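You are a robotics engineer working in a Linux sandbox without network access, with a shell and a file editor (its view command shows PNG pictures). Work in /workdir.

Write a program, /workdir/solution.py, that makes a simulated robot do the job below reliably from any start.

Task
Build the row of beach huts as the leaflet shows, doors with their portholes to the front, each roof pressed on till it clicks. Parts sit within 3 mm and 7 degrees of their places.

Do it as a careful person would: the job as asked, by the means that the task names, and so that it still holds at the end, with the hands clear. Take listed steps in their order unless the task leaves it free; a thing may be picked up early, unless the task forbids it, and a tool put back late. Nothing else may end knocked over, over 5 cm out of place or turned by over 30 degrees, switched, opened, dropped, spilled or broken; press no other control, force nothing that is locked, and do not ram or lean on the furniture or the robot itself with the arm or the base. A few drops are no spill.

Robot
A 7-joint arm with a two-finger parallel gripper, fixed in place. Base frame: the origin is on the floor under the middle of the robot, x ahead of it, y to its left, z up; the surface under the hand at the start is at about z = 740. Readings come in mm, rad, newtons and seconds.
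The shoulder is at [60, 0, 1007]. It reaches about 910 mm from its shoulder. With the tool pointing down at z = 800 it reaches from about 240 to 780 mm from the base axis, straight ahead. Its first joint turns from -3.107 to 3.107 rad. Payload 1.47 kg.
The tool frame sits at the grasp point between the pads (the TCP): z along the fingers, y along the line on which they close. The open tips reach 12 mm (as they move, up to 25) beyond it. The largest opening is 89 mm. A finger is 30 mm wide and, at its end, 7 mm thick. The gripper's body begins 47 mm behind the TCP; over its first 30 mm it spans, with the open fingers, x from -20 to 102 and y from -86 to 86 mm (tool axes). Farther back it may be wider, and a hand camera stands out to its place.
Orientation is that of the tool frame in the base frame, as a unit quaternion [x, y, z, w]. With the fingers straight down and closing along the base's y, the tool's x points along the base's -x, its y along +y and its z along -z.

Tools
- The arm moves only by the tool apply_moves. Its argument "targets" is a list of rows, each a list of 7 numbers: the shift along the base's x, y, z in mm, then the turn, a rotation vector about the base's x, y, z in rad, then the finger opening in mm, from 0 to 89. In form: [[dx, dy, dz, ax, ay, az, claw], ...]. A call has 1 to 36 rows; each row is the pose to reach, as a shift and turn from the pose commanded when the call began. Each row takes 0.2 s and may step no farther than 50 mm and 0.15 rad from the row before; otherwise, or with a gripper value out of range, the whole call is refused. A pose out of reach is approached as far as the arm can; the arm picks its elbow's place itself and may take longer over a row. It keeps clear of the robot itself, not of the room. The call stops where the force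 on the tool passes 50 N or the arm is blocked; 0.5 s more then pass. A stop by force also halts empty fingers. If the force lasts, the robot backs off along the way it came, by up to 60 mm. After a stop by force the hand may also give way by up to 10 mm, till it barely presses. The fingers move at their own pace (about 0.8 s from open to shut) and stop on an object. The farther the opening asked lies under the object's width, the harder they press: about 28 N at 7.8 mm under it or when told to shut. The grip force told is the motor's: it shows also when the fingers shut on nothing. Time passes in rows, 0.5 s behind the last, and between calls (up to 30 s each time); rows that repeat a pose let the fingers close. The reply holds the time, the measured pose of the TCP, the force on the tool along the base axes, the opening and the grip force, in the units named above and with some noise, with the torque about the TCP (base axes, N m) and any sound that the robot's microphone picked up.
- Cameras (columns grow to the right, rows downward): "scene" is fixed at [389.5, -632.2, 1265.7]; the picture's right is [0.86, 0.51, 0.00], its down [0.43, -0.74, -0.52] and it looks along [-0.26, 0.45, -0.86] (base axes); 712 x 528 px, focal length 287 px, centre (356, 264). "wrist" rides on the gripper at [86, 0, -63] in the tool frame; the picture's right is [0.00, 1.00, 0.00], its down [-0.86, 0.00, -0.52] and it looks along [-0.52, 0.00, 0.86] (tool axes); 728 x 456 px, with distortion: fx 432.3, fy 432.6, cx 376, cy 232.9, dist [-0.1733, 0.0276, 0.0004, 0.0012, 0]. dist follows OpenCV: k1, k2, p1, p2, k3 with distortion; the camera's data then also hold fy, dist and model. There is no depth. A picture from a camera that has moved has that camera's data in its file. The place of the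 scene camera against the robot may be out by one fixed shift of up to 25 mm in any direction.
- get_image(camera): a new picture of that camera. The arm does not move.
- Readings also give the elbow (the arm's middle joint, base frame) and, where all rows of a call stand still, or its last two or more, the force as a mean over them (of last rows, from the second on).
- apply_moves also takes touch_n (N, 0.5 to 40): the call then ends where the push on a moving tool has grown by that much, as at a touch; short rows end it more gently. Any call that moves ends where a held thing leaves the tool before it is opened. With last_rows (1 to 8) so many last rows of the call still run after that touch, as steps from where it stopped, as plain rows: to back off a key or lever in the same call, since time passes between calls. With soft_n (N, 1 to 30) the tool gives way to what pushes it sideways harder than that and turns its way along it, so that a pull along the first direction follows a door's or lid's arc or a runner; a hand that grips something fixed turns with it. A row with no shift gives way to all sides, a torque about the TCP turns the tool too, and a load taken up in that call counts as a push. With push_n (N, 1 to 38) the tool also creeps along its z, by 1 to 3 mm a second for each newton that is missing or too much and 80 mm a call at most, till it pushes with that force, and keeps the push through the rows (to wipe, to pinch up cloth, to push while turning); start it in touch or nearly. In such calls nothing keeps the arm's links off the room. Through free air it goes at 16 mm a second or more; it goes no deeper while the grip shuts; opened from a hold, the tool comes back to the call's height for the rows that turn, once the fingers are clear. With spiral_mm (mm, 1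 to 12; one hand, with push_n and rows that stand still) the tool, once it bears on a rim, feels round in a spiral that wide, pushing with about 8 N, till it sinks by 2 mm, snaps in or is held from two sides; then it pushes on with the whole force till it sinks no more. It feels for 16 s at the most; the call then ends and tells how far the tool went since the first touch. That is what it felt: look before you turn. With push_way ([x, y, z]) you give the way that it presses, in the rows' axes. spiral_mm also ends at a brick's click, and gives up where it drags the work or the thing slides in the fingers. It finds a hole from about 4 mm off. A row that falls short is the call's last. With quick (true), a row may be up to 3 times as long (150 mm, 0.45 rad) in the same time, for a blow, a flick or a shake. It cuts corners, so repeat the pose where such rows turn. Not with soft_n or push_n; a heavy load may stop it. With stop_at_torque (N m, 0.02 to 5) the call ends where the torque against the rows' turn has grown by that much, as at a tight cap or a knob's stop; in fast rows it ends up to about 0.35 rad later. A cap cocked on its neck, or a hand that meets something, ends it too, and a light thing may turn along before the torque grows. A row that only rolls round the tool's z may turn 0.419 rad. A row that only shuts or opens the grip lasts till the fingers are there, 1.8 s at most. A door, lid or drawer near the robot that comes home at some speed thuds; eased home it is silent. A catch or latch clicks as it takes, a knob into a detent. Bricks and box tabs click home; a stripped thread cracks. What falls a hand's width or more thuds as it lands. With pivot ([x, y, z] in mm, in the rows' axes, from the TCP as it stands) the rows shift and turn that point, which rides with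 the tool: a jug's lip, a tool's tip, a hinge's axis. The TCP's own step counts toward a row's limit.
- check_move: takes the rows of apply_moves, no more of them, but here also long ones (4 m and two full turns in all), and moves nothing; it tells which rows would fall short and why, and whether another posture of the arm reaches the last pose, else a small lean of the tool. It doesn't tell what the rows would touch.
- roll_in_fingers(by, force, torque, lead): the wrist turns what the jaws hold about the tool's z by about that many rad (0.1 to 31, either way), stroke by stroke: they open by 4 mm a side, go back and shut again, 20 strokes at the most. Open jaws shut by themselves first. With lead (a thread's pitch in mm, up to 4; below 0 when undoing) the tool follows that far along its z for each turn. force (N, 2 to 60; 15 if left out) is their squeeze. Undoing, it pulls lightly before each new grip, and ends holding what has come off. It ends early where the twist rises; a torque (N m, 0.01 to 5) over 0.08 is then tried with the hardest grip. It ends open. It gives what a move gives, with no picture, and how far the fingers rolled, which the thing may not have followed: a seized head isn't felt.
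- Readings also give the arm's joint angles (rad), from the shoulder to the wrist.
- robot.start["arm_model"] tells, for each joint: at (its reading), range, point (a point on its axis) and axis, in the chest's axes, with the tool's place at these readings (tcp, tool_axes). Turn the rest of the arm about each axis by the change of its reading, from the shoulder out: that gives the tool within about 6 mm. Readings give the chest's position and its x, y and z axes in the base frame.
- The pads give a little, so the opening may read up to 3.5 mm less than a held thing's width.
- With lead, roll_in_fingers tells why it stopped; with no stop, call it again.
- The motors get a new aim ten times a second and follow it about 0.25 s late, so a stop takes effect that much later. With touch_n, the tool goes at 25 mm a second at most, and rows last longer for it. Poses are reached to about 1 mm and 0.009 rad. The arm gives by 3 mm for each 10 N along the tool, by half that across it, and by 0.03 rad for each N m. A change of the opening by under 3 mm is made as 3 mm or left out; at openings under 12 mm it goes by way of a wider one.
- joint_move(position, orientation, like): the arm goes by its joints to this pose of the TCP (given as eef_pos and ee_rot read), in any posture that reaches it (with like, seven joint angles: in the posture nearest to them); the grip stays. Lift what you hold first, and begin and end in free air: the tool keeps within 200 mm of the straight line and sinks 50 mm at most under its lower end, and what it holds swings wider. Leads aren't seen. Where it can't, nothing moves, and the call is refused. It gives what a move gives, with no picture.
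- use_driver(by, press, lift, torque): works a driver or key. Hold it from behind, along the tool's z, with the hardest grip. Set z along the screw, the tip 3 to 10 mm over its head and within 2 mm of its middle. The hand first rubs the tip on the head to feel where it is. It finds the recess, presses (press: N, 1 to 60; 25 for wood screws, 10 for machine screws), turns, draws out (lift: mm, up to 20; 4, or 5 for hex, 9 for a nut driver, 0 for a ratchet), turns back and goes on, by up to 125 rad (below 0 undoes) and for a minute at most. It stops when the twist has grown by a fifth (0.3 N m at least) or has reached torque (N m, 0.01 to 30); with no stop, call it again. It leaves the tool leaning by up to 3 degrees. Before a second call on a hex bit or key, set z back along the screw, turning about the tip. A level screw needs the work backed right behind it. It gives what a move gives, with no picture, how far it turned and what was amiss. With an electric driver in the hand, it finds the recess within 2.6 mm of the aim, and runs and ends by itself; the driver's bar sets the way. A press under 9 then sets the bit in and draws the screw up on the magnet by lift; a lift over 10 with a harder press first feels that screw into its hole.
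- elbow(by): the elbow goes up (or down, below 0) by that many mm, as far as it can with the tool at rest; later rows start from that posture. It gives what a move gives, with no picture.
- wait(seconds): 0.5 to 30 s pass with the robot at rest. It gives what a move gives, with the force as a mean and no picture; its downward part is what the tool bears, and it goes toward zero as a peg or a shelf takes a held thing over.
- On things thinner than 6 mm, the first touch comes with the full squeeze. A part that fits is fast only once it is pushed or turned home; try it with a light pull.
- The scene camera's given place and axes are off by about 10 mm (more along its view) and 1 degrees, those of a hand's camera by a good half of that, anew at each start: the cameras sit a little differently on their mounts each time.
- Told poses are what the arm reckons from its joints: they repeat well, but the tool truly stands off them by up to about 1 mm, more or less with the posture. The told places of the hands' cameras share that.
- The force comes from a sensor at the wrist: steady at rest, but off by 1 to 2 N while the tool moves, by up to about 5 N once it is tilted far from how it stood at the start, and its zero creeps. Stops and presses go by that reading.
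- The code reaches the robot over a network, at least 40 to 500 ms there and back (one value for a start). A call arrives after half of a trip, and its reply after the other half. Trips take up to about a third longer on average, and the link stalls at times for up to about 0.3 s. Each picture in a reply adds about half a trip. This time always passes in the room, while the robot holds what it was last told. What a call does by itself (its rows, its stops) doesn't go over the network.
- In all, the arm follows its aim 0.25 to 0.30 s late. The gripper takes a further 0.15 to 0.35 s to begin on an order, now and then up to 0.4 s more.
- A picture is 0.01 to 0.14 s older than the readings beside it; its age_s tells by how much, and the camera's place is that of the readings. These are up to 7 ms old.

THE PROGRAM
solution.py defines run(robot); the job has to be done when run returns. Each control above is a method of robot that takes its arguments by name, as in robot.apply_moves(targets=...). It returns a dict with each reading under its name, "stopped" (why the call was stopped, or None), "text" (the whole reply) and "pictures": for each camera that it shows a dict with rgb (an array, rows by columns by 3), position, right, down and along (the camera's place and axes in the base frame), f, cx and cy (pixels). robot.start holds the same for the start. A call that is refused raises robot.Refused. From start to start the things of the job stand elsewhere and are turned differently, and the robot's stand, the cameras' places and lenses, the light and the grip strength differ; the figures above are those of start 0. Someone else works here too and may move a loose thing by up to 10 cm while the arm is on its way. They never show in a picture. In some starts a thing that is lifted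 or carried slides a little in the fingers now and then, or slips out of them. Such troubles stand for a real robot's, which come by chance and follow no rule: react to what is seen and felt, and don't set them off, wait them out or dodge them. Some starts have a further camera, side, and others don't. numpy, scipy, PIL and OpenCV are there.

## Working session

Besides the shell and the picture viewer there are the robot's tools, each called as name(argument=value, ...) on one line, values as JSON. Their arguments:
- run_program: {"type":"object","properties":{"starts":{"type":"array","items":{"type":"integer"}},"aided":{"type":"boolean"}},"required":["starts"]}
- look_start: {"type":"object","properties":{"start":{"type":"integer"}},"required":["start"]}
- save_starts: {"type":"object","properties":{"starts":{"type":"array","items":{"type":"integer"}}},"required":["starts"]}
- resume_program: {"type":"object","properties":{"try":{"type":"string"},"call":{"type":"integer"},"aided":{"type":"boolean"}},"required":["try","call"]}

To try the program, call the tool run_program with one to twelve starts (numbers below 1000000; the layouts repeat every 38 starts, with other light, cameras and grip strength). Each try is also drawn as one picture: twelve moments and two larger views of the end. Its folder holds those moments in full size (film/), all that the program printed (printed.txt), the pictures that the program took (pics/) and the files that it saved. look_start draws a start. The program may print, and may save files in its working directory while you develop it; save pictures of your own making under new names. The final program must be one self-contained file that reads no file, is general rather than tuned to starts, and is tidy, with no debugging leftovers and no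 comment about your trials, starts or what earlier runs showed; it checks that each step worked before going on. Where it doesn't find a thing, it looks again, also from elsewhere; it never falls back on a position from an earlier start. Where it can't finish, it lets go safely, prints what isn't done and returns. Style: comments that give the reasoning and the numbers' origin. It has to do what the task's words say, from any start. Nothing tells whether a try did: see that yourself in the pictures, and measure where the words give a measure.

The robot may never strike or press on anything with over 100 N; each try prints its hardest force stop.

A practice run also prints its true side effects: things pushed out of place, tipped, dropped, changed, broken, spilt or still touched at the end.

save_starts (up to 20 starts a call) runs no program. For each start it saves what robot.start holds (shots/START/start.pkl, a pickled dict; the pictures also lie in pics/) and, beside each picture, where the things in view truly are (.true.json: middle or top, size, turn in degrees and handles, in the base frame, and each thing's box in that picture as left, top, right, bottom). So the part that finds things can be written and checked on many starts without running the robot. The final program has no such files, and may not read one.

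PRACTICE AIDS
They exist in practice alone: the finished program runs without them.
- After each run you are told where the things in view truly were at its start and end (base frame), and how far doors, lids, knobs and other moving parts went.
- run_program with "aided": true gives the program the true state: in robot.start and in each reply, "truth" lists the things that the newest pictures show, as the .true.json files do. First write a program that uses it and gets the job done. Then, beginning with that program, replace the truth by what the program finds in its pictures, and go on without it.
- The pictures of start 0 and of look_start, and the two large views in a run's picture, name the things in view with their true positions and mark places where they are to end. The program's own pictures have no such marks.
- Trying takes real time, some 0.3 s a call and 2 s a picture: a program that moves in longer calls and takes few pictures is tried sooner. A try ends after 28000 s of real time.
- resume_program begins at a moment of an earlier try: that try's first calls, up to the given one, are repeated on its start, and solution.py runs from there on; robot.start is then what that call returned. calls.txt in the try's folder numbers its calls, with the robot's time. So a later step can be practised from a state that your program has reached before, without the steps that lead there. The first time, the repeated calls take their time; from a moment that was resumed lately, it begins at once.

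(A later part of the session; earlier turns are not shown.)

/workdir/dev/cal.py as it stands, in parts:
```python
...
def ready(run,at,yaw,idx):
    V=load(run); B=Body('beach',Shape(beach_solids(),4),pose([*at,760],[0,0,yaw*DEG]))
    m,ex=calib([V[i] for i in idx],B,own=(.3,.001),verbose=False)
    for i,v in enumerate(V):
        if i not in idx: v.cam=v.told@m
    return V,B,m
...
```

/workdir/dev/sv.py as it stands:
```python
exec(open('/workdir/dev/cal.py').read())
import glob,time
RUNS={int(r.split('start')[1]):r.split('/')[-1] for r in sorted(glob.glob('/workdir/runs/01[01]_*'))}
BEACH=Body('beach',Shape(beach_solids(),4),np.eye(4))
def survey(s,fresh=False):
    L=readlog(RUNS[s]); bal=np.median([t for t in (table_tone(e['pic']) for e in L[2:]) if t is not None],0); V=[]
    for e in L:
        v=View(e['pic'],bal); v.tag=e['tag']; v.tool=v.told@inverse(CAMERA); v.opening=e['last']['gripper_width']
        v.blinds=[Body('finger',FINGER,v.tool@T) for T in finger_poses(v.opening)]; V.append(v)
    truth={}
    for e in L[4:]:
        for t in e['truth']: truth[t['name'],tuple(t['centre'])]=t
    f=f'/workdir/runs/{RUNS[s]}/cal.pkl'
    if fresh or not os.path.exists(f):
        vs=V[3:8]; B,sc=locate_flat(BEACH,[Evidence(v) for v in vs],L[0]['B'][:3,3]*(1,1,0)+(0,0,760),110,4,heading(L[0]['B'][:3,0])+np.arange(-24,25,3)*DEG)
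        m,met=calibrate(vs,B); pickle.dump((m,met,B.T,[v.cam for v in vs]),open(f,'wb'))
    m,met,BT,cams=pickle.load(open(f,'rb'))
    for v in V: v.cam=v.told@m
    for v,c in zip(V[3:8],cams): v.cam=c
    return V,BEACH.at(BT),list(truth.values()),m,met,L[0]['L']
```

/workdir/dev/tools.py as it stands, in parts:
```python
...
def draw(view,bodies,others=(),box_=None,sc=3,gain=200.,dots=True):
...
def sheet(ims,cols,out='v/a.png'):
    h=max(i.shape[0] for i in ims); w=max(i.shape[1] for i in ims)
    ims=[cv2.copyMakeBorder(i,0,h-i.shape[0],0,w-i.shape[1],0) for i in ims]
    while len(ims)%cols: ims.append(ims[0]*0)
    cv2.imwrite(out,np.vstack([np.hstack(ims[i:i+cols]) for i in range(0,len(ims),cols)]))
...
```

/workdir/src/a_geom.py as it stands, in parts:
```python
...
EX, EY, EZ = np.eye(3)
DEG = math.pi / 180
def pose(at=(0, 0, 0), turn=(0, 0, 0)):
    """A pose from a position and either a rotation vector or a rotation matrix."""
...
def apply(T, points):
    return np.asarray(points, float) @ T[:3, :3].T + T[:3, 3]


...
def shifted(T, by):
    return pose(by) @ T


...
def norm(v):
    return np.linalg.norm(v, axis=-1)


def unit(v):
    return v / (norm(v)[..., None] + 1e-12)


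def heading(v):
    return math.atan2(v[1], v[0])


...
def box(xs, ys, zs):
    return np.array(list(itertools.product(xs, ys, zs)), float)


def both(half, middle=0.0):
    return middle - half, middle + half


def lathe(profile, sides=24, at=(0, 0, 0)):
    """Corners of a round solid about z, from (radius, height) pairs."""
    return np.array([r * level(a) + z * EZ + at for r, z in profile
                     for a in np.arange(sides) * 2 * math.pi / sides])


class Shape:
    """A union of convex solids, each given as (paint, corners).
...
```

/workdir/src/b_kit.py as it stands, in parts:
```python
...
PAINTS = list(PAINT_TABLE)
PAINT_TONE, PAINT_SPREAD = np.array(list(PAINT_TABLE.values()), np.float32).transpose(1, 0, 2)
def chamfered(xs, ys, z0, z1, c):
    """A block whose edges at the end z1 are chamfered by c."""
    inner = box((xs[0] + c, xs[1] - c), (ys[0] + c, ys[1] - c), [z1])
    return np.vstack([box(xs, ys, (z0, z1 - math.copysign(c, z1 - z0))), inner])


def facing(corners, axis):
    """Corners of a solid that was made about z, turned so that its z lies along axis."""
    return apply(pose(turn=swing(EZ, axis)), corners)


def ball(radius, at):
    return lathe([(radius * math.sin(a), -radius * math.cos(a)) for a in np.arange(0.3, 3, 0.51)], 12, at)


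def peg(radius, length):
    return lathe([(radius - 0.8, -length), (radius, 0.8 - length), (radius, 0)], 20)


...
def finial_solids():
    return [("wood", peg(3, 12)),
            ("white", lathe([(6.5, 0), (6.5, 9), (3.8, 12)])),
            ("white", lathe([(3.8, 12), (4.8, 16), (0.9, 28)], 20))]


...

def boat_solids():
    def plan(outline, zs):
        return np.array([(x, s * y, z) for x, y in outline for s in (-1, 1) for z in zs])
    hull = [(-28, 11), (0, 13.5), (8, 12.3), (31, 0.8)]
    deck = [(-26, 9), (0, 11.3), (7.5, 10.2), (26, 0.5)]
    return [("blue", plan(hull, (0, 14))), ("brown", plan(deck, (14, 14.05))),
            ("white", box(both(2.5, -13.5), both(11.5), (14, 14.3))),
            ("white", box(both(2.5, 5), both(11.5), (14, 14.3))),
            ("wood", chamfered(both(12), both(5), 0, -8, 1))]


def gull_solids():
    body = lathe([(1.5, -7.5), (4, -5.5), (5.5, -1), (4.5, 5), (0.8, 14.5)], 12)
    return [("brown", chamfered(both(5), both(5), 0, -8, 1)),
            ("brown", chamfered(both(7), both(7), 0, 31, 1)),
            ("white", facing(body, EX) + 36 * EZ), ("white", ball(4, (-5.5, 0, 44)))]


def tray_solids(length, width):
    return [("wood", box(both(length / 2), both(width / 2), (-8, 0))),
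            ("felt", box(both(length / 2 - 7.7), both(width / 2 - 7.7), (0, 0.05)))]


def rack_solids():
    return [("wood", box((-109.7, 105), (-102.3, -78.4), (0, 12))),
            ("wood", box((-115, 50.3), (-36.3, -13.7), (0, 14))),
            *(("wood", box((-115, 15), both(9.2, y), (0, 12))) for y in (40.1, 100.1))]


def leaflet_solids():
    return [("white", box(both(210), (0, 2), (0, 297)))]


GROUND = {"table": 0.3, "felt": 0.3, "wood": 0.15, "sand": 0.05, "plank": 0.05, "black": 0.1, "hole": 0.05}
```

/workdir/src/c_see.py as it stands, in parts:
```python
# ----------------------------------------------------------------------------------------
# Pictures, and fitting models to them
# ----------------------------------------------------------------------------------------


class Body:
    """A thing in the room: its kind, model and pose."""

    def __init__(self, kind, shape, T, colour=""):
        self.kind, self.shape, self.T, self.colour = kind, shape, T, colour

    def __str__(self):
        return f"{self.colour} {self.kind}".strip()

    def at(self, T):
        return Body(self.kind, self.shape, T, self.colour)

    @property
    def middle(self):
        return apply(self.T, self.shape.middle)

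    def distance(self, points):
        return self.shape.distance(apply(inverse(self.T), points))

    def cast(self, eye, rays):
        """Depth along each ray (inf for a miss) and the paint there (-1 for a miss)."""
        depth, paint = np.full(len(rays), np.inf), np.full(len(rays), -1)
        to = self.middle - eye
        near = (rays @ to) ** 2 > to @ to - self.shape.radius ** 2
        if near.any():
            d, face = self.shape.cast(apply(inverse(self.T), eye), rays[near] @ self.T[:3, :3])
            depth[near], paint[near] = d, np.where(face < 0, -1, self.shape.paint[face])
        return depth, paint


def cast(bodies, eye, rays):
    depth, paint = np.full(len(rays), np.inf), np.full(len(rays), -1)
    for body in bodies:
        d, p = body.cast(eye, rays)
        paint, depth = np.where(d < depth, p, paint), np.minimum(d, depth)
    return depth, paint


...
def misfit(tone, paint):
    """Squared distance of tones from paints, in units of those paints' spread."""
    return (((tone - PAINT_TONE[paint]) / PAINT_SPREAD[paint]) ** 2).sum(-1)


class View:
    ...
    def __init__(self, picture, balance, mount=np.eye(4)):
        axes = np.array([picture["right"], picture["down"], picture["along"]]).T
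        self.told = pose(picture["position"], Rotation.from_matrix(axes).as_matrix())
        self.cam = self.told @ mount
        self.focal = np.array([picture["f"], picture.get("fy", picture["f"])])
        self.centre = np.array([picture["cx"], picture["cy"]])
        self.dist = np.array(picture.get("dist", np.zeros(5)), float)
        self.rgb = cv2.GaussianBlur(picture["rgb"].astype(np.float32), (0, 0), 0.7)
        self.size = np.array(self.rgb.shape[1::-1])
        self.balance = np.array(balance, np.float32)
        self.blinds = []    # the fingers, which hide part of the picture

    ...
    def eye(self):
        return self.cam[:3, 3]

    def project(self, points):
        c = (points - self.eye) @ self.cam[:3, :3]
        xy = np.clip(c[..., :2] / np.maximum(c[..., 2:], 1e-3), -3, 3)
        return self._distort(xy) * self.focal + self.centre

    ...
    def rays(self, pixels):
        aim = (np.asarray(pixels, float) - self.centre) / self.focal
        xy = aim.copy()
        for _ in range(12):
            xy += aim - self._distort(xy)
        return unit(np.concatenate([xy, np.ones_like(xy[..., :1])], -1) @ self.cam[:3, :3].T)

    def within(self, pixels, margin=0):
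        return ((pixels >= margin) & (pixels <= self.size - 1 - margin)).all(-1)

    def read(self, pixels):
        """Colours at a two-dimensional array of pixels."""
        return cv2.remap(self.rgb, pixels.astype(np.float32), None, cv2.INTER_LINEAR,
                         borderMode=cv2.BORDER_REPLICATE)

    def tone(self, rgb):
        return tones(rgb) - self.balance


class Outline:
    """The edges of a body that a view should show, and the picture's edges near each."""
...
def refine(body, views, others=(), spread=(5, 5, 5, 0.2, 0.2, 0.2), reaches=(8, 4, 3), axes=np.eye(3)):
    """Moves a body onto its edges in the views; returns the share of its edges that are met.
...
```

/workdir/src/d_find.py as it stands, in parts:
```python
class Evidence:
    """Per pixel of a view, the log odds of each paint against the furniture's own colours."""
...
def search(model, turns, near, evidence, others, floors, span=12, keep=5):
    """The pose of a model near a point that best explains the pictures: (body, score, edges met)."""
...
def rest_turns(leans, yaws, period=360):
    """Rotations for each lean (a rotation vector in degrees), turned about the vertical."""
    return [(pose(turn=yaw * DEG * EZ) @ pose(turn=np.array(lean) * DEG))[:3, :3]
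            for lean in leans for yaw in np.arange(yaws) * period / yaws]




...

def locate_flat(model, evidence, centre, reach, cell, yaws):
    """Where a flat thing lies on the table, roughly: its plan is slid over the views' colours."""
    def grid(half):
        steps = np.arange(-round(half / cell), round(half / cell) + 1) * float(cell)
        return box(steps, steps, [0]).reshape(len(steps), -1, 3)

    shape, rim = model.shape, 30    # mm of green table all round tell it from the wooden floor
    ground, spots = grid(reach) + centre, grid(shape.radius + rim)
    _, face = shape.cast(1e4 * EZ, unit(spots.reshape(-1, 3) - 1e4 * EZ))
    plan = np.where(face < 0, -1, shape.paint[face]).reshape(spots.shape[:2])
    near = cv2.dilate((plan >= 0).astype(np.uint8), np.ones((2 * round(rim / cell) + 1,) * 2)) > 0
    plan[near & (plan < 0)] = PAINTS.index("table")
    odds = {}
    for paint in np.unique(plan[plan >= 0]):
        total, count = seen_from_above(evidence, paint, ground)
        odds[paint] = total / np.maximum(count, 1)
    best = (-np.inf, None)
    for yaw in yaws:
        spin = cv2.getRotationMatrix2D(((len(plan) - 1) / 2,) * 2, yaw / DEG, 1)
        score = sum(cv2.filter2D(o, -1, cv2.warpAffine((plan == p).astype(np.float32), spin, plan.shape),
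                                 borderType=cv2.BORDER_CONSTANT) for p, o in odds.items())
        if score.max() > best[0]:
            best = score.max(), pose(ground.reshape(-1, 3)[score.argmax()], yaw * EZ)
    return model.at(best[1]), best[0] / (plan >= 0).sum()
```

View /workdir/v/a.png

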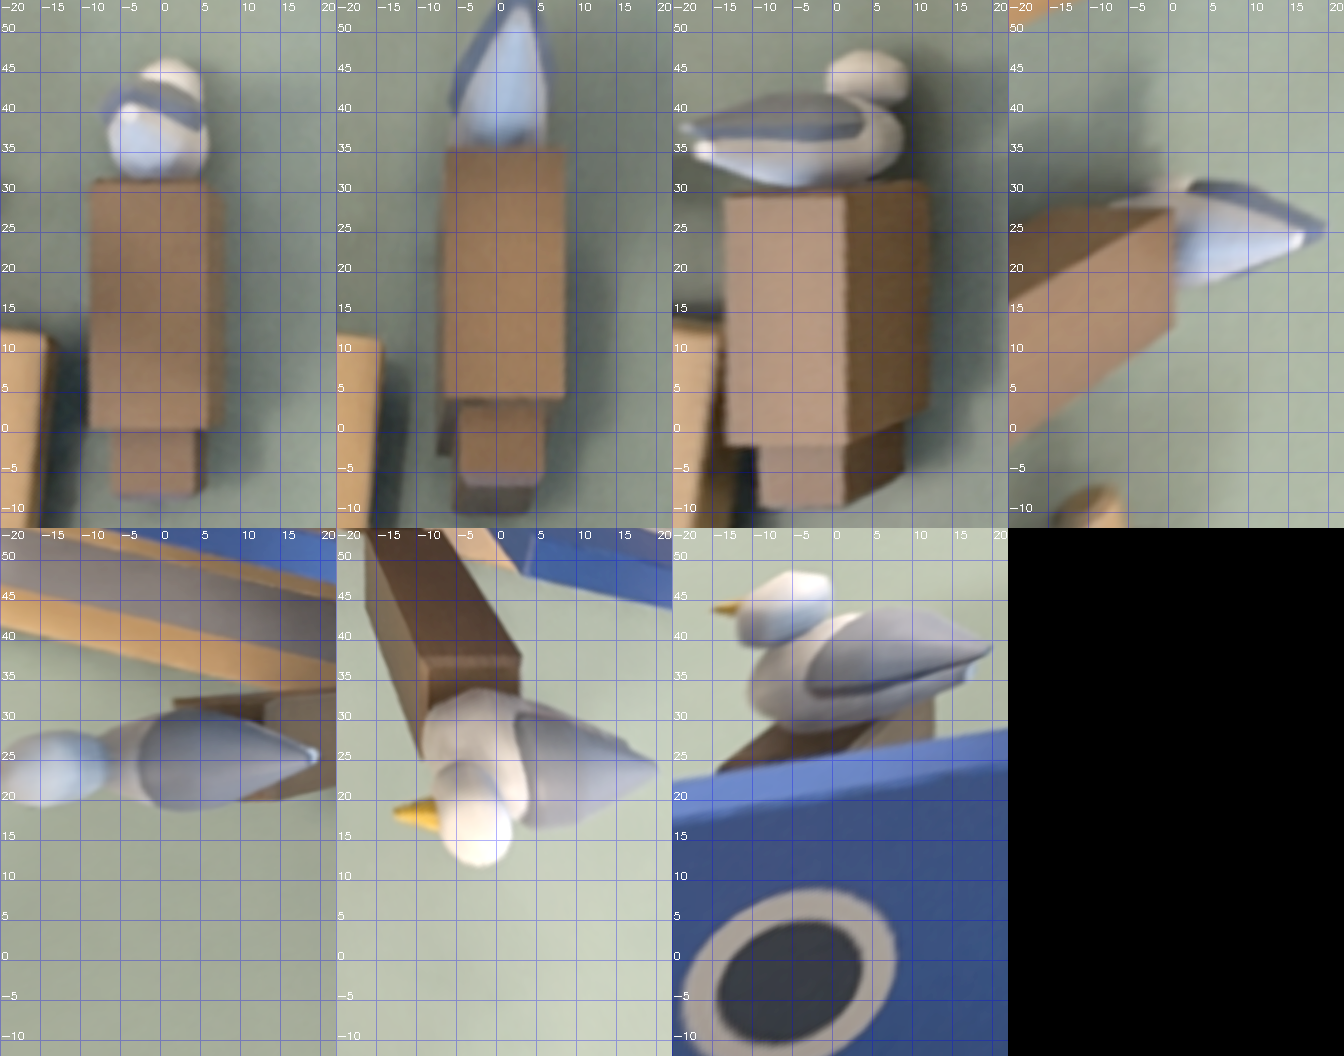

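```bash
cd /workdir; cat > dev/pfit.py <<'E'
exec(open('/workdir/dev/sv.py').read())
def pfit(make,P,sets,steps=(.8,.4,.2,.1)):
    """sets: [(T, views)]; coordinate ascent of the edge match"""
    def score(P):
        S=Shape(make(**P),1.); t=0;n=0
        for s in sets:
            for v in s[1]:
                o=Outline(v,Body('x',S,s[0]),[],4)
                if o.count: t+=(o.strength*np.exp(-.5*(o.offset/w)**2)).max(1).sum(); n+=o.count
        return t/n
    for st in steps:
        w=max(.8,st*3)
        for s in sets:
            b=Body('x',Shape(make(**P),1.),s[0]); refine(b,s[1],reaches=(4,3)); s[0]=b.T
        best=score(P)
        for k in P:
            for d in (st,-st):
                n=0
                while n<3:
                    Q={**P,k:round(P[k]+d,2)}; sc=score(Q)
                    if sc<=best: break
                    P,best=Q,sc; n+=1
                if n: break
    print(round(best,3),P); return P
E
cat > /tmp/r.py <<'E'
exec(open('/workdir/dev/pfit.py').read())
V,B,m=ready('008_start32',(475,-348),-141,range(12))
W,B2,m2=ready('008_start10',(391,-355),-130,range(3,10))
def gull(post=7,top=31,bx0=-7.5,bx1=14.5,br=5.5,bz=36,bm=-1,hx=-5.5,hz=44,hr=4,wx0=-2,wx1=15,wy=6,wm=3,wz0=37.5,wz1=42,wt=38.5,bk=-12.5,bkz=43.5):
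    body = lathe([(1.5, bx0), (br*.73, bx0+2), (br, bm), (br*.8, 5), (0.8, bx1)], 12)
    wing=np.vstack([[(wx0,0,wz0+1.5),(wx1,0,wt),(wm-1,0,wz1),(wm+4,0,wz1-.6)],box([wm],both(wy),(wz0,wz0+1.8)),box([wx0+1.2],both(wy*.7),(wz0,wz0+2.2)),box([wm+5],both(wy*.72),(wz0+.2,wz0+2))])
    return [("brown", chamfered(both(5), both(5), 0, -8, 1)),("brown", box(both(post), both(post), (0, top))),
            ("white", facing(body, EX) + bz * EZ), ("white", ball(hr, (hx, 0, hz))),("felt",wing),("yellow",facing(lathe([(1.4,0),(.3,3.5)],8),-EX)+(bk+3.5,0,bkz))]
def boat(x0=-28,x1=31,w0=11,w1=13.5,xm=0,x2=8,w2=12.3,wb=.8,z0=0,z1=14,d0=-25.1,t0=-13.5,t1=4.6,tz=14.6,tw=2.5,ty=11.5,dx=26):
    def plan(outline, zs):
        return np.array([(x, s * y, z) for x, y in outline for s in (-1, 1) for z in zs])
    hull = [(x0, w0), (xm, w1), (x2, w2), (x1, wb)]
    deck = [(d0, w0-2), (xm, w1-2.2), (x2-.5, w2-2.1), (dx, 0.5)]
    return [("blue", plan(hull, (z0, z1))), ("brown", plan(deck, (z1, z1+.05))),
            ("white", box(both(tw, t0), both(ty), (z1, tz))),("white", box(both(tw, t1), both(ty), (z1, tz))),
            ("wood", chamfered(both(12), both(5), 0, -8, 1))]
def fin(r=6.5,h=9,nr=3.8,nz=12,br=4.8,bz=16,tr=.9,tz=28,pr=3,pl=12):
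    return [("wood", peg(pr, pl)),("white", lathe([(r, 0), (r, h), (nr, nz)])),("white", lathe([(nr, nz), (br, bz), (tr, tz)], 20))]
import inspect
ims=[]
up=rest_turns([(0,0,0)],24)
for f,J in ((gull,[(V[28:32],(2,-509),rest_turns([(0,-86,0)],24),[740]),(W[23:25],(310,-653),up,[748])]),
  (boat,[(V[24:28],(71,-541),rest_turns([(37,0,0),(-37,0,0)],24),[740,748])]),
  (fin,[(V[35:38],(29,-549),rest_turns([(90,0,0)],24),[740])])):
    P={k:v.default for k,v in inspect.signature(f).parameters.items()}
    sets=[[search(Body('g',Shape(f()),np.eye(4)),t,np.array(n),[Evidence(v) for v in vs],[],fl)[0].T,vs] for vs,n,t,fl in J]
    P=pfit(f,P,sets); S=Shape(f(**P),1.)
    ims+=[draw(v,[Body('x',S,T)],sc=330) for T,vs in sets for v in vs][:8]
sheet(ims,5)
E
time python3 /tmp/r.py
```

```text
0.409 {'post': 7, 'top': 30.6, 'bx0': -8.5, 'bx1': 17.6, 'br': 6.7, 'bz': 37.5, 'bm': 0.0, 'hx': -5.7, 'hz': 44.2, 'hr': 4.2, 'wx0': -0.4, 'wx1': 13.4, 'wy': 4.4, 'wm': 3.8, 'wz0': 37.5, 'wz1': 42, 'wt': 39.3, 'bk': -9.6, 'bkz': 44.5}
0.444 {'x0': -27.7, 'x1': 31, 'w0': 10.8, 'w1': 13.3, 'xm': 0.1, 'x2': 7.8, 'w2': 11.5, 'wb': 0.5, 'z0': -0.7, 'z1': 14, 'd0': -25.1, 't0': -13.5, 't1': 4.5, 'tz': 14.8, 'tw': 2.6, 'ty': 11.3, 'dx': 24.4}
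0.553 {'r': 6.5, 'h': 9.1, 'nr': 3.7, 'nz': 12.1, 'br': 4.8, 'bz': 16.4, 'tr': 1.1, 'tz': 28, 'pr': 2.9, 'pl': 11.8}
real	0m20.299s
user	0m38.165s
sys	0m0.336s
```

View /workdir/v/a.png

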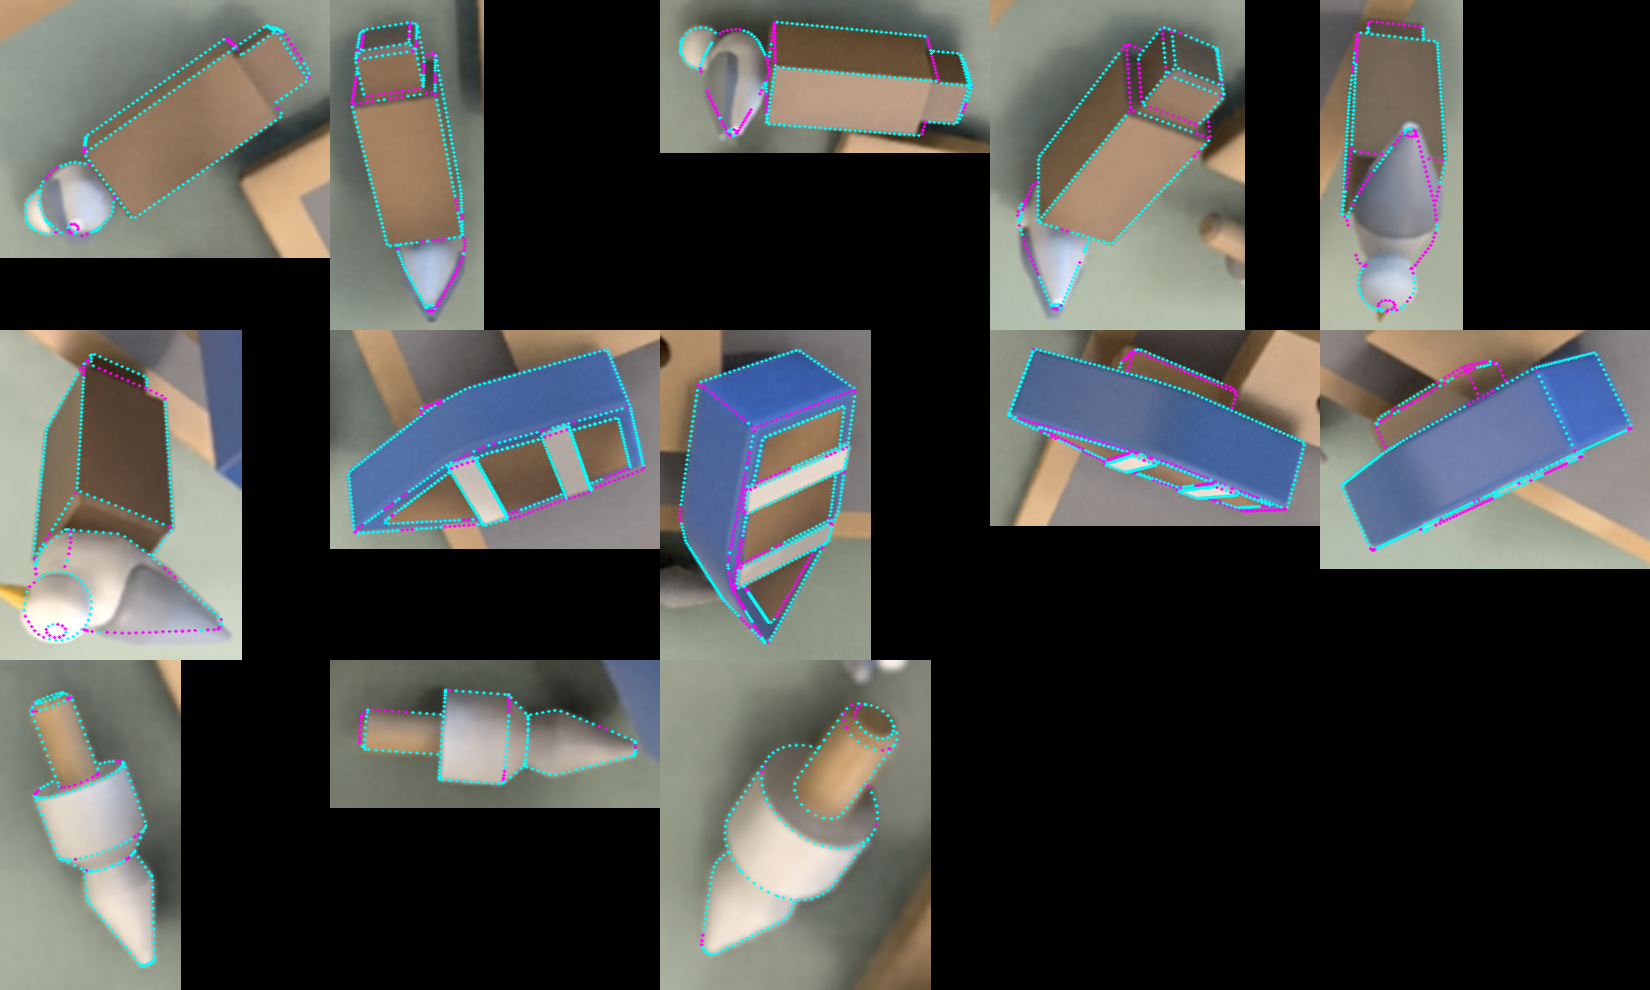

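```bash
cd /workdir; python3 - <<'E'
s=open('/workdir/src/b_kit.py').read()
a=s.index('def boat_solids'); b=s.index('def tray_solids')
s=s[:a]+'''def boat_solids():
    def plan(outline, zs):
        return np.array([(x, s * y, z) for x, y in outline for s in (-1, 1) for z in zs])
    hull = [(-27.7, 10.8), (0, 13.3), (7.8, 11.6), (31, 0.6)]
    deck = [(-25.1, 8.8), (0, 11.1), (7.3, 9.5), (24.5, 0.5)]
    return [("blue", plan(hull, (-0.3, 14.4))), ("brown", plan(deck, (14.4, 14.45))),
            *(("white", box(both(2.6, x), both(11.3), (14.4, 15.2))) for x in (-13.5, 4.5)),
            ("brown", chamfered(both(12), both(5), 0, -8, 1))]


def gull_solids():
    body = facing(lathe([(1.5, -8.5), (4.3, -6.3), (5.8, -1), (4.8, 5), (0.8, 14.5)], 12), EX) + 36 * EZ
    wings = [*box([3], both(6), (37.5, 39)), (2, 0, 42), (7, 0, 41.3), (15, 0, 38.5)]
    return [("brown", chamfered(both(5), both(5), 0, -8, 1)), ("brown", box(both(7), both(7), (0, 30.3))),
            ("white", np.vstack([body, wings])), ("white", ball(4.2, (-5.6, 0, 43.8))),
            ("yellow", facing(lathe([(1.4, 9), (0.3, 12.5)], 8), -EX) + 43.5 * EZ)]


'''+s[b:]
s=s.replace('''def tray_solids(length, width):
    return [("wood", box(both(length / 2), both(width / 2), (-8, 0))),
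            ("felt", box(both(length / 2 - 7.7), both(width / 2 - 7.7), (0, 0.05)))]''','''def tray_solids():
    return [("wood", box(both(135), both(130), (-8, 0))), ("felt", box(both(127.3), both(122.3), (0, 0.05)))]''')
s=s.replace("(6.5, 9), (3.8, 12)","(6.5, 9.1), (3.7, 12.1)").replace("(3.8, 12), (4.8, 16), (0.9, 28)","(3.7, 12.1), (4.8, 16.4), (1.1, 28)")
s=s.rstrip()+'''

COLOURS = ("red", "yellow", "green", "blue")
UPRIGHT = (0, 0, 0)


class Kind:
    """What is known of one kind of part.

    key: the paint that gives it away ("" for its own colour), and that patch's width in mm.
    rests: the leans (rotation vectors in degrees) in which it comes to rest; mishaps: more such,
    looked for only when it has been dropped or isn't found otherwise.
    folds: how many turns about its own z look alike.
    """

    def __init__(self, solids, key, rests=(), mishaps=(), folds=1):
        self.solids, self.key, self.folds = solids, key, folds
        self.rests, self.mishaps = [UPRIGHT, *rests], list(mishaps)


ROLLED, PITCHED = [(90, 0, 0), (-90, 0, 0)], [(0, 90, 0), (0, -90, 0)]
KINDS = {
    "hut": Kind(hut_solids, ("", 40), mishaps=ROLLED + PITCHED),
    "door": Kind(door_solids, ("", 14), mishaps=ROLLED + PITCHED),
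    "parasol": Kind(parasol_solids, ("orange", 28), [(70, 0, 0)], [(90, 0, 0), (141, 0, 0), (164, 0, 0)], 6),
    "boat": Kind(boat_solids, ("blue", 20), [(37, 0, 0), (-37, 0, 0), *ROLLED, (180, 0, 0)], [(0, -90, 0)]),
    "buoy": Kind(buoy_solids, ("red", 26), folds=4),
    "roof": Kind(roof_solids, ("white", 24), [], [(90, 0, 0), (0, 139, 0), (180, 0, 0)], 2),
    "gull": Kind(gull_solids, ("white", 9), ROLLED + [(0, -86, 0), (0, 78, 0)]),
    "finial": Kind(finial_solids, ("white", 9), [(90, 0, 0)], folds=24),
}


def kit():
    """One model of each part, in the order in which they are looked for: the plainest first."""
    parts = []
    for name, kind in KINDS.items():
        if kind.key[0]:
            parts += [Body(name, Shape(kind.solids()))] * (4 if name in ("roof", "finial") else 1)
        else:
            parts += [Body(name, Shape(kind.solids(colour)), colour=colour) for colour in COLOURS]
    return parts


'''
open('/workdir/src/b_kit.py','w').write(s)
s=open('/workdir/src/c_see.py').read()
s=s.replace('def __init__(self, kind, shape, T, colour=""):','def __init__(self, kind, shape, T=np.eye(4), colour=""):')
s=s.replace('''        self.blinds = []    # the fingers, which hide part of the picture''','''        self.lens = (*self.focal, *self.centre, *self.dist, *self.size)
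        self.blinds = []    # the fingers and what they hold, which hide part of the picture''')
open('/workdir/src/c_see.py','w').write(s)
s=open('/workdir/src/d_find.py').read()
a=s.index('def locate_flat')
new='''# ----------------------------------------------------------------------------------------
# Finding things by their colours
# ----------------------------------------------------------------------------------------


class Evidence:
    """Per pixel of a view, at half size: the log odds of a paint against what is known to be there."""

    lenses = {}    # every pixel's ray in the camera's frame, worked out once for each lens

    def __init__(self, view, known=()):
        self.view, self.tone = view, view.tone(view.rgb[::2, ::2])
        shape = self.tone.shape[:2]
        if view.lens not in self.lenses:
            pixels = 2 * np.indices(shape)[::-1].reshape(2, -1).T
            self.lenses[view.lens] = (view.rays(pixels) @ view.cam[:3, :3]).astype(np.float32)
        self.rays = self.lenses[view.lens] @ view.cam[:3, :3].T.astype(np.float32)
        self.densities, self.odds = {}, {}
        self.anything = sum(self._density(PAINTS.index(p)) * share for p, share in GROUND.items())
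        self.depth, self.paint = np.full(shape, np.inf, np.float32), np.full(shape, PAINTS.index("table"))
        self.explain(*view.blinds)
        self.clear = cv2.erode(np.isinf(self.depth).astype(np.uint8), np.ones((5, 5)),
                               borderValue=0, borderType=cv2.BORDER_CONSTANT)
        self.explain(*known)
        self.informed = bool(known)

    def _density(self, paint):
        # Heavy tails and a floor, since glare and coloured shadows stray far.
        if paint not in self.densities:
            self.densities[paint] = (1 + misfit(self.tone, paint) / 8) ** -5.5 / PAINT_SPREAD[paint].prod() + 0.3
        return self.densities[paint]

    def explain(self, *bodies):
        """Takes these bodies into what is known."""
        depth, paint = (a.reshape(self.depth.shape) for a in cast(bodies, self.view.eye, self.rays))
        self.paint, self.depth = np.where(depth < self.depth, paint, self.paint), np.minimum(depth, self.depth)
        self.odds, self.ground = {}, None

    def of(self, paint):
        if self.ground is None:
            self.ground = self.anything
            if self.informed:
                # A known paint may show a pixel beside its place.
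                known = [cv2.dilate((self.paint == p).astype(np.uint8), np.ones((3, 3))) * self._density(p)
                         for p in np.unique(self.paint)]
                self.ground = 0.3 * self.anything + np.max(known, 0)
        if paint not in self.odds:
            self.odds[paint] = np.clip(np.log(self._density(paint) / self.ground), -3, 3) * self.clear
        return self.odds[paint]

    def pixels(self, points):
        return (self.view.project(points) / 2).astype(np.float32)

    def score(self, body, shifts, grain):
        """For each shift of the body: the log odds summed over the mm2 that it shows, and that area."""
        view = self.view
        corners = view.project(apply(body.T, body.shape.all))
        gap = grain * view.focal[0] / norm(body.middle - view.eye)
        low, high = np.maximum(corners.min(0), -50), np.minimum(corners.max(0), view.size + 50)
        if (high - low).min() < gap:
            return np.zeros((2, len(shifts)))
        pixels = np.mgrid[low[0]:high[0]:gap, low[1]:high[1]:gap].reshape(2, -1).T + gap / 2
        depth, paint = body.cast(view.eye, view.rays(pixels))
        pixels, depth, paint = (a[paint >= 0] for a in (pixels, depth, paint))
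        # A small shift only slides the body's picture along.
        slide = view.project(body.middle + shifts) - view.project(body.middle)
        at = [np.clip((pixels[:, i] + slide[:, i, None]) / 2 + 0.5, 0, view.size[i] // 2 - 1).astype(int)
              for i in (1, 0)]
        at = at[0] * self.depth.shape[1] + at[1]
        further = shifts @ unit(body.middle - view.eye)
        shows = (self.depth.take(at) > depth + further[:, None] - 6) & (self.clear.take(at) > 0)
        odds = sum((self.of(p).take(at[:, paint == p]) * shows[:, paint == p]).sum(1) for p in np.unique(paint))
        return np.array([odds + np.zeros(len(shifts)), shows.sum(1)]) * grain ** 2


def seen_from_above(evidence, paint, pixels):
    """The log odds of a paint on a grid of points, summed over the views, and how many show each."""
    return (sum(cv2.remap(e.of(paint), p, None, cv2.INTER_LINEAR) for e, p in zip(evidence, pixels)),
            sum(cv2.remap(e.clear, p, None, cv2.INTER_NEAREST) for e, p in zip(evidence, pixels)))


def grid(half, cell):
    xs, ys = (np.arange(-round(h / cell), round(h / cell) + 1) * float(cell) for h in half)
    return box(xs, ys, [0]).reshape(len(xs), -1, 3)


'''
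t=s[a:]
t=t[:t.index('    def grid(half)')]+t[t.index('    shape, rim'):]
t=t.replace("grid(reach) + centre, grid(shape.radius + rim)","grid((reach, reach), cell) + centre, grid((shape.radius + rim,) * 2, cell)")
t=t.replace("    odds = {}\n","    odds, pixels = {}, [e.pixels(ground) for e in evidence]\n").replace("seen_from_above(evidence, paint, ground)","seen_from_above(evidence, paint, pixels)")
new+=t.rstrip()+'''


def judge(body, evidence, met):
    """Notes on a body how well it explains the views; its merit weighs colours and edges together."""
    odds, area = sum(e.score(body, np.zeros((1, 3)), body.shape.radius / 16)[:, 0] for e in evidence)
    body.likeness, body.met = odds / max(area, 1), met
    body.merit = max(odds, 0) * met / len(evidence)
    return body


def settle(body, evidence, others, slack=5):
    """Fits a body at rest to the views; it is let lean only where that fits clearly better."""
    views, level_body = [e.view for e in evidence], body.at(body.T)
    met = refine(level_body, views, others, (slack, slack, 3, 0.002, 0.002, 0.3), (8, 5, 3))
    leaning = body.at(level_body.T)
    lean_met = refine(leaning, views, others, (3, 3, 3, 0.3, 0.3, 0.2), (8, 5, 3, 3))
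    if lean_met > 1.08 * met and (leaning.T[:3, :3] @ level_body.T[2, :3])[2] < math.cos(2.5 * DEG):
        return judge(leaning, evidence, lean_met)
    return judge(level_body, evidence, met)


def search(model, turns, near, evidence, others, floors, span=12, keep=4):
    """The pose of a model that best explains the views, among these turns near a point."""
    shape, steps = model.shape, np.linspace(-span, span, 11)
    shifts, tried = box(steps, steps, np.array(floors) - floors[0]), []
    for R in turns:
        at = np.r_[near[:2] - (R @ shape.middle)[:2], floors[0] - (shape.all @ R[2]).min()]
        body = model.at(pose(at, R))
        score = sum(e.score(body, shifts, shape.radius / 11)[0] for e in evidence)
        tried.append((score.max(), body.at(shifted(body.T, shifts[score.argmax()]))))
    tried.sort(key=lambda t: -t[0])
    return max((settle(body, evidence, others) for _, body in tried[:keep]), key=lambda b: b.merit)


def rest_turns(kind, leans):
    """A part's rotations in each of these leans, at every 15 degrees about the vertical."""
    turns = []
    for lean in leans:
        folds = KINDS[kind].folds if lean == UPRIGHT else 1
        yaws = np.linspace(0, 360 / folds, 24 // folds, endpoint=False)
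        turns += [(pose(turn=yaw * DEG * EZ) @ pose(turn=np.array(lean) * DEG))[:3, :3] for yaw in yaws]
    return turns


class Stock:
    """Finds parts in a patch of the table, one after the other, from views of it."""

    CELL = 3

    def __init__(self, views, known, patch, half, table):
        self.known, self.table = list(known), table
        self.evidence = [Evidence(view, known) for view in views]
        self.ground = apply(patch, grid(half, self.CELL)) * (1, 1, 0)
        self.layers = [[e.pixels(self.ground + (table + z) * EZ) for e in self.evidence]
                       for z in (8, 17, 26, 37, 50)]

    def spots(self, paint, width, count):
        """The places where most views agree on a patch of that paint."""
        votes = []
        for pixels in self.layers:
            total, shown = seen_from_above(self.evidence, PAINTS.index(paint), pixels)
            votes.append(cv2.GaussianBlur(np.maximum(total, 0) / np.maximum(shown, 3), (0, 0), width / 3 / self.CELL))
        votes, spots = np.max(votes, 0), []
        for _ in range(count):
            if votes.max() < 0.08:
                break
            spots.append(self.ground.reshape(-1, 3)[votes.argmax()] + (self.table + 25) * EZ)
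            votes[norm((self.ground - spots[-1])[..., :2]) < 12 + width / 2] = 0
        return spots

    def facing(self, point, count=4):
        """The views that show a point best."""
        def badness(e):
            pixel = e.pixels(point)
            if not e.view.within(2 * pixel, 12) or not e.clear[int(pixel[1]), int(pixel[0])]:
                return np.inf
            far = norm(point - e.view.eye)
            return far + 150 * (e.depth[int(pixel[1]), int(pixel[0])] < far - 10)
        return [e for e in sorted(self.evidence, key=badness)[:count] if badness(e) < np.inf]

    def at(self, model, spot, leans):
        evidence = self.facing(spot)
        if len(evidence) < 2:
            return None
        others = [b for b in self.known if norm(b.middle - spot) < 120 + b.shape.radius]
        return search(model, rest_turns(model.kind, leans), spot, evidence, others,
                      self.table + np.array([0, 9, 20]), span=6 + 0.3 * model.shape.radius)

    def take(self, body):
        self.known.append(body)
        for e in self.evidence:
            e.explain(body)


'''
open('/workdir/src/d_find.py','w').write(new)
E
cat >> dev/sv.py <<'E'
TRAYS=[Body('tray',Shape(tray_solids()+rack_solids(),5)),Body('tray',Shape(tray_solids(),5))]
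LEAF=Body('leaflet',Shape(leaflet_solids(),8))
KIT=kit()
def furn(V,B,L):
    out=[B,LEAF.at(L)]
    for M,tag,c in zip(TRAYS,('right','left'),((320,-50,-12),(-340,-100,-12))):
        vs=[v for v in V if v.tag==tag]
        b,sc=locate_flat(M,[Evidence(v) for v in vs],apply(B.T,c),140,4,heading(B.T[:3,0])+np.arange(-30,31,3)*DEG)
        refine(b,vs,spread=(5,5,.1,.0005,.0005,.05),reaches=(24,12,6,3)); out.append(b)
    return out
TN={'hut':'beach hut','door':'hut door','roof':'roof','finial':'finial','parasol':'parasol','buoy':'lifebuoy','boat':'boat','gull':'gull'}
def cmp(b,T):
    c=[t for t in T if TN[b.kind] in t['name'] and b.colour in t['name']]
    if not c: return None
    t=min(c,key=lambda t:norm(b.middle-t['centre']))
    return b.middle-t['centre'],(heading(b.T[:3,0])/DEG-t['yaw']+180)%360-180,math.acos(min(1,b.T[2,2]))/DEG,t['tilt']
E
cat > /tmp/f.py <<'E'
exec(open('/workdir/dev/sv.py').read())
for s in map(int,sys.argv[1:]):
    V,B,T,m,met,L=survey(s); F=furn(V,B,L); t0=time.time()
    S=Stock(V[8:],F,B.T@pose((0,-80,0)),(580,290),740); print('stock',time.time()-t0)
    for M in KIT:
        t=time.time(); K=KINDS[M.kind]
        sp=S.spots(K.key[0] or M.colour,K.key[1],6 if M.kind=='gull' else 2)
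        c=[b for b in (S.at(M,p,K.rests) for p in sp) if b]
        if not c: print(s,M,'none'); continue
        b=max(c,key=lambda b:b.merit); S.take(b); r=cmp(b,T)
        print(s,b,' '.join(f'[{x.merit:.0f} {x.likeness:.2f} {x.met:.2f}]' for x in c[:3]),'' if r is None else f'{r[0].round(1)} {r[1]:.0f} {r[2]:.0f}/{r[3]}',f'{time.time()-t:.1f}s')
    pickle.dump([(b.kind,b.colour,b.T) for b in S.known],open(f'runs/{RUNS[s]}/found.pkl','wb'))
E
export OMP_NUM_THREADS=1 OPENBLAS_NUM_THREADS=1; python3 /tmp/f.py 9
```

```text
stock 0.5902101993560791
9 red hut [0 -1.26 0.06] [2936 1.80 0.42] [-0.8 -0.2  0.3] 0 0/0 1.7s
9 yellow hut [0 -1.11 0.07] [1987 1.23 0.45] [-0.3  0.3 -0.1] 0 0/0 1.7s
9 green hut [2274 1.47 0.41] [0 -1.08 0.05] [-1.3 -0.3  0.1] -0 0/0 1.8s
9 blue hut [0 -1.39 0.05] [1638 1.17 0.40] [-0.8  0.5  0.1] 0 0/0 1.8s
9 red door [1303 2.40 0.50] [1303 2.40 0.50] [-0.3 -0.1  0.7] -0 0/0 0.6s
9 yellow door [1211 2.45 0.59] [1414 2.31 0.55] [-0.8  0.4  0.5] 0 0/0 0.6s
9 green door [1160 2.00 0.46] [1164 2.02 0.46] [-1.1  0.3  0.8] 0 0/0 0.6s
9 blue door [0 -0.16 0.12] [0 -0.34 0.12] [ 49.1 -43.4 -10.7] -2 14/0 0.7s
9 parasol [2392 2.26 0.61] [5 0.06 0.08] [-1.1 -0.5  0.6] 60 0/0 1.0s
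9 boat [51 0.29 0.12] [45 0.25 0.13] [-52.5  50.   19.7] -10 86/180 2.0s
9 buoy none
9 roof [432 1.20 0.10] [619 1.13 0.15] [ -1.5 314.   -7.8] -11 6/0 0.5s
9 roof [114 0.41 0.08] [160 0.34 0.17] [-214.1 -415.6   -0.4] -144 11/0 0.7s
9 roof [114 0.41 0.08] [150 0.36 0.12] [-100.9  227.4   -6.1] -3 7/0 0.6s
9 roof [268 0.59 0.13] [183 0.51 0.10] [-57.6 330.9  -8.2] -14 3/0 0.6s
9 gull [39 1.18 0.09] [77 0.63 0.13] [17 0.56 0.07] [443.  549.8  -9.4] -63 90/0 3.4s
9 finial [101 2.16 0.13] [334 2.32 0.51] [-0.5 -0.4  0.6] -84 0/0 0.5s
9 finial [101 2.16 0.13] [75 1.81 0.12] [452.7 518.9   1.3] -84 103/0 0.5s
9 finial [75 1.81 0.12] [368.7 482.  -15.6] -103 90/0 0.3s
9 finial [55 1.55 0.09] [390.1 446.8  -8.8] -156 90/0 0.3s
```

```bash
cd /workdir; cat > /tmp/r.py <<'E'
exec(open('/workdir/dev/sv.py').read())
s=9
V,B,T,m,met,L=survey(s); F=furn(V,B,L)
S=Stock(V[8:],F,B.T@pose((0,-80,0)),(580,290),740)
ims=[]
for p in ('table','white','blue','slate'):
    vs=[]
    for px in S.layers:
        total,shown=seen_from_above(S.evidence,PAINTS.index(p),px); vs.append(np.maximum(total,0)/np.maximum(shown,3))
    ims.append(cv2.resize((np.clip(np.max(vs,0).T[::-1]*100,0,255)).astype(np.uint8),None,fx=1.9,fy=1.9))
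ims=[cv2.cvtColor(i,cv2.COLOR_GRAY2BGR) for i in ims]
ims+=[draw(V[i],F,box_=(0,0,728,456),sc=.9) for i in (9,19)]
sheet(ims,2)
E
python3 /tmp/r.py
```

```text
(no output)
```

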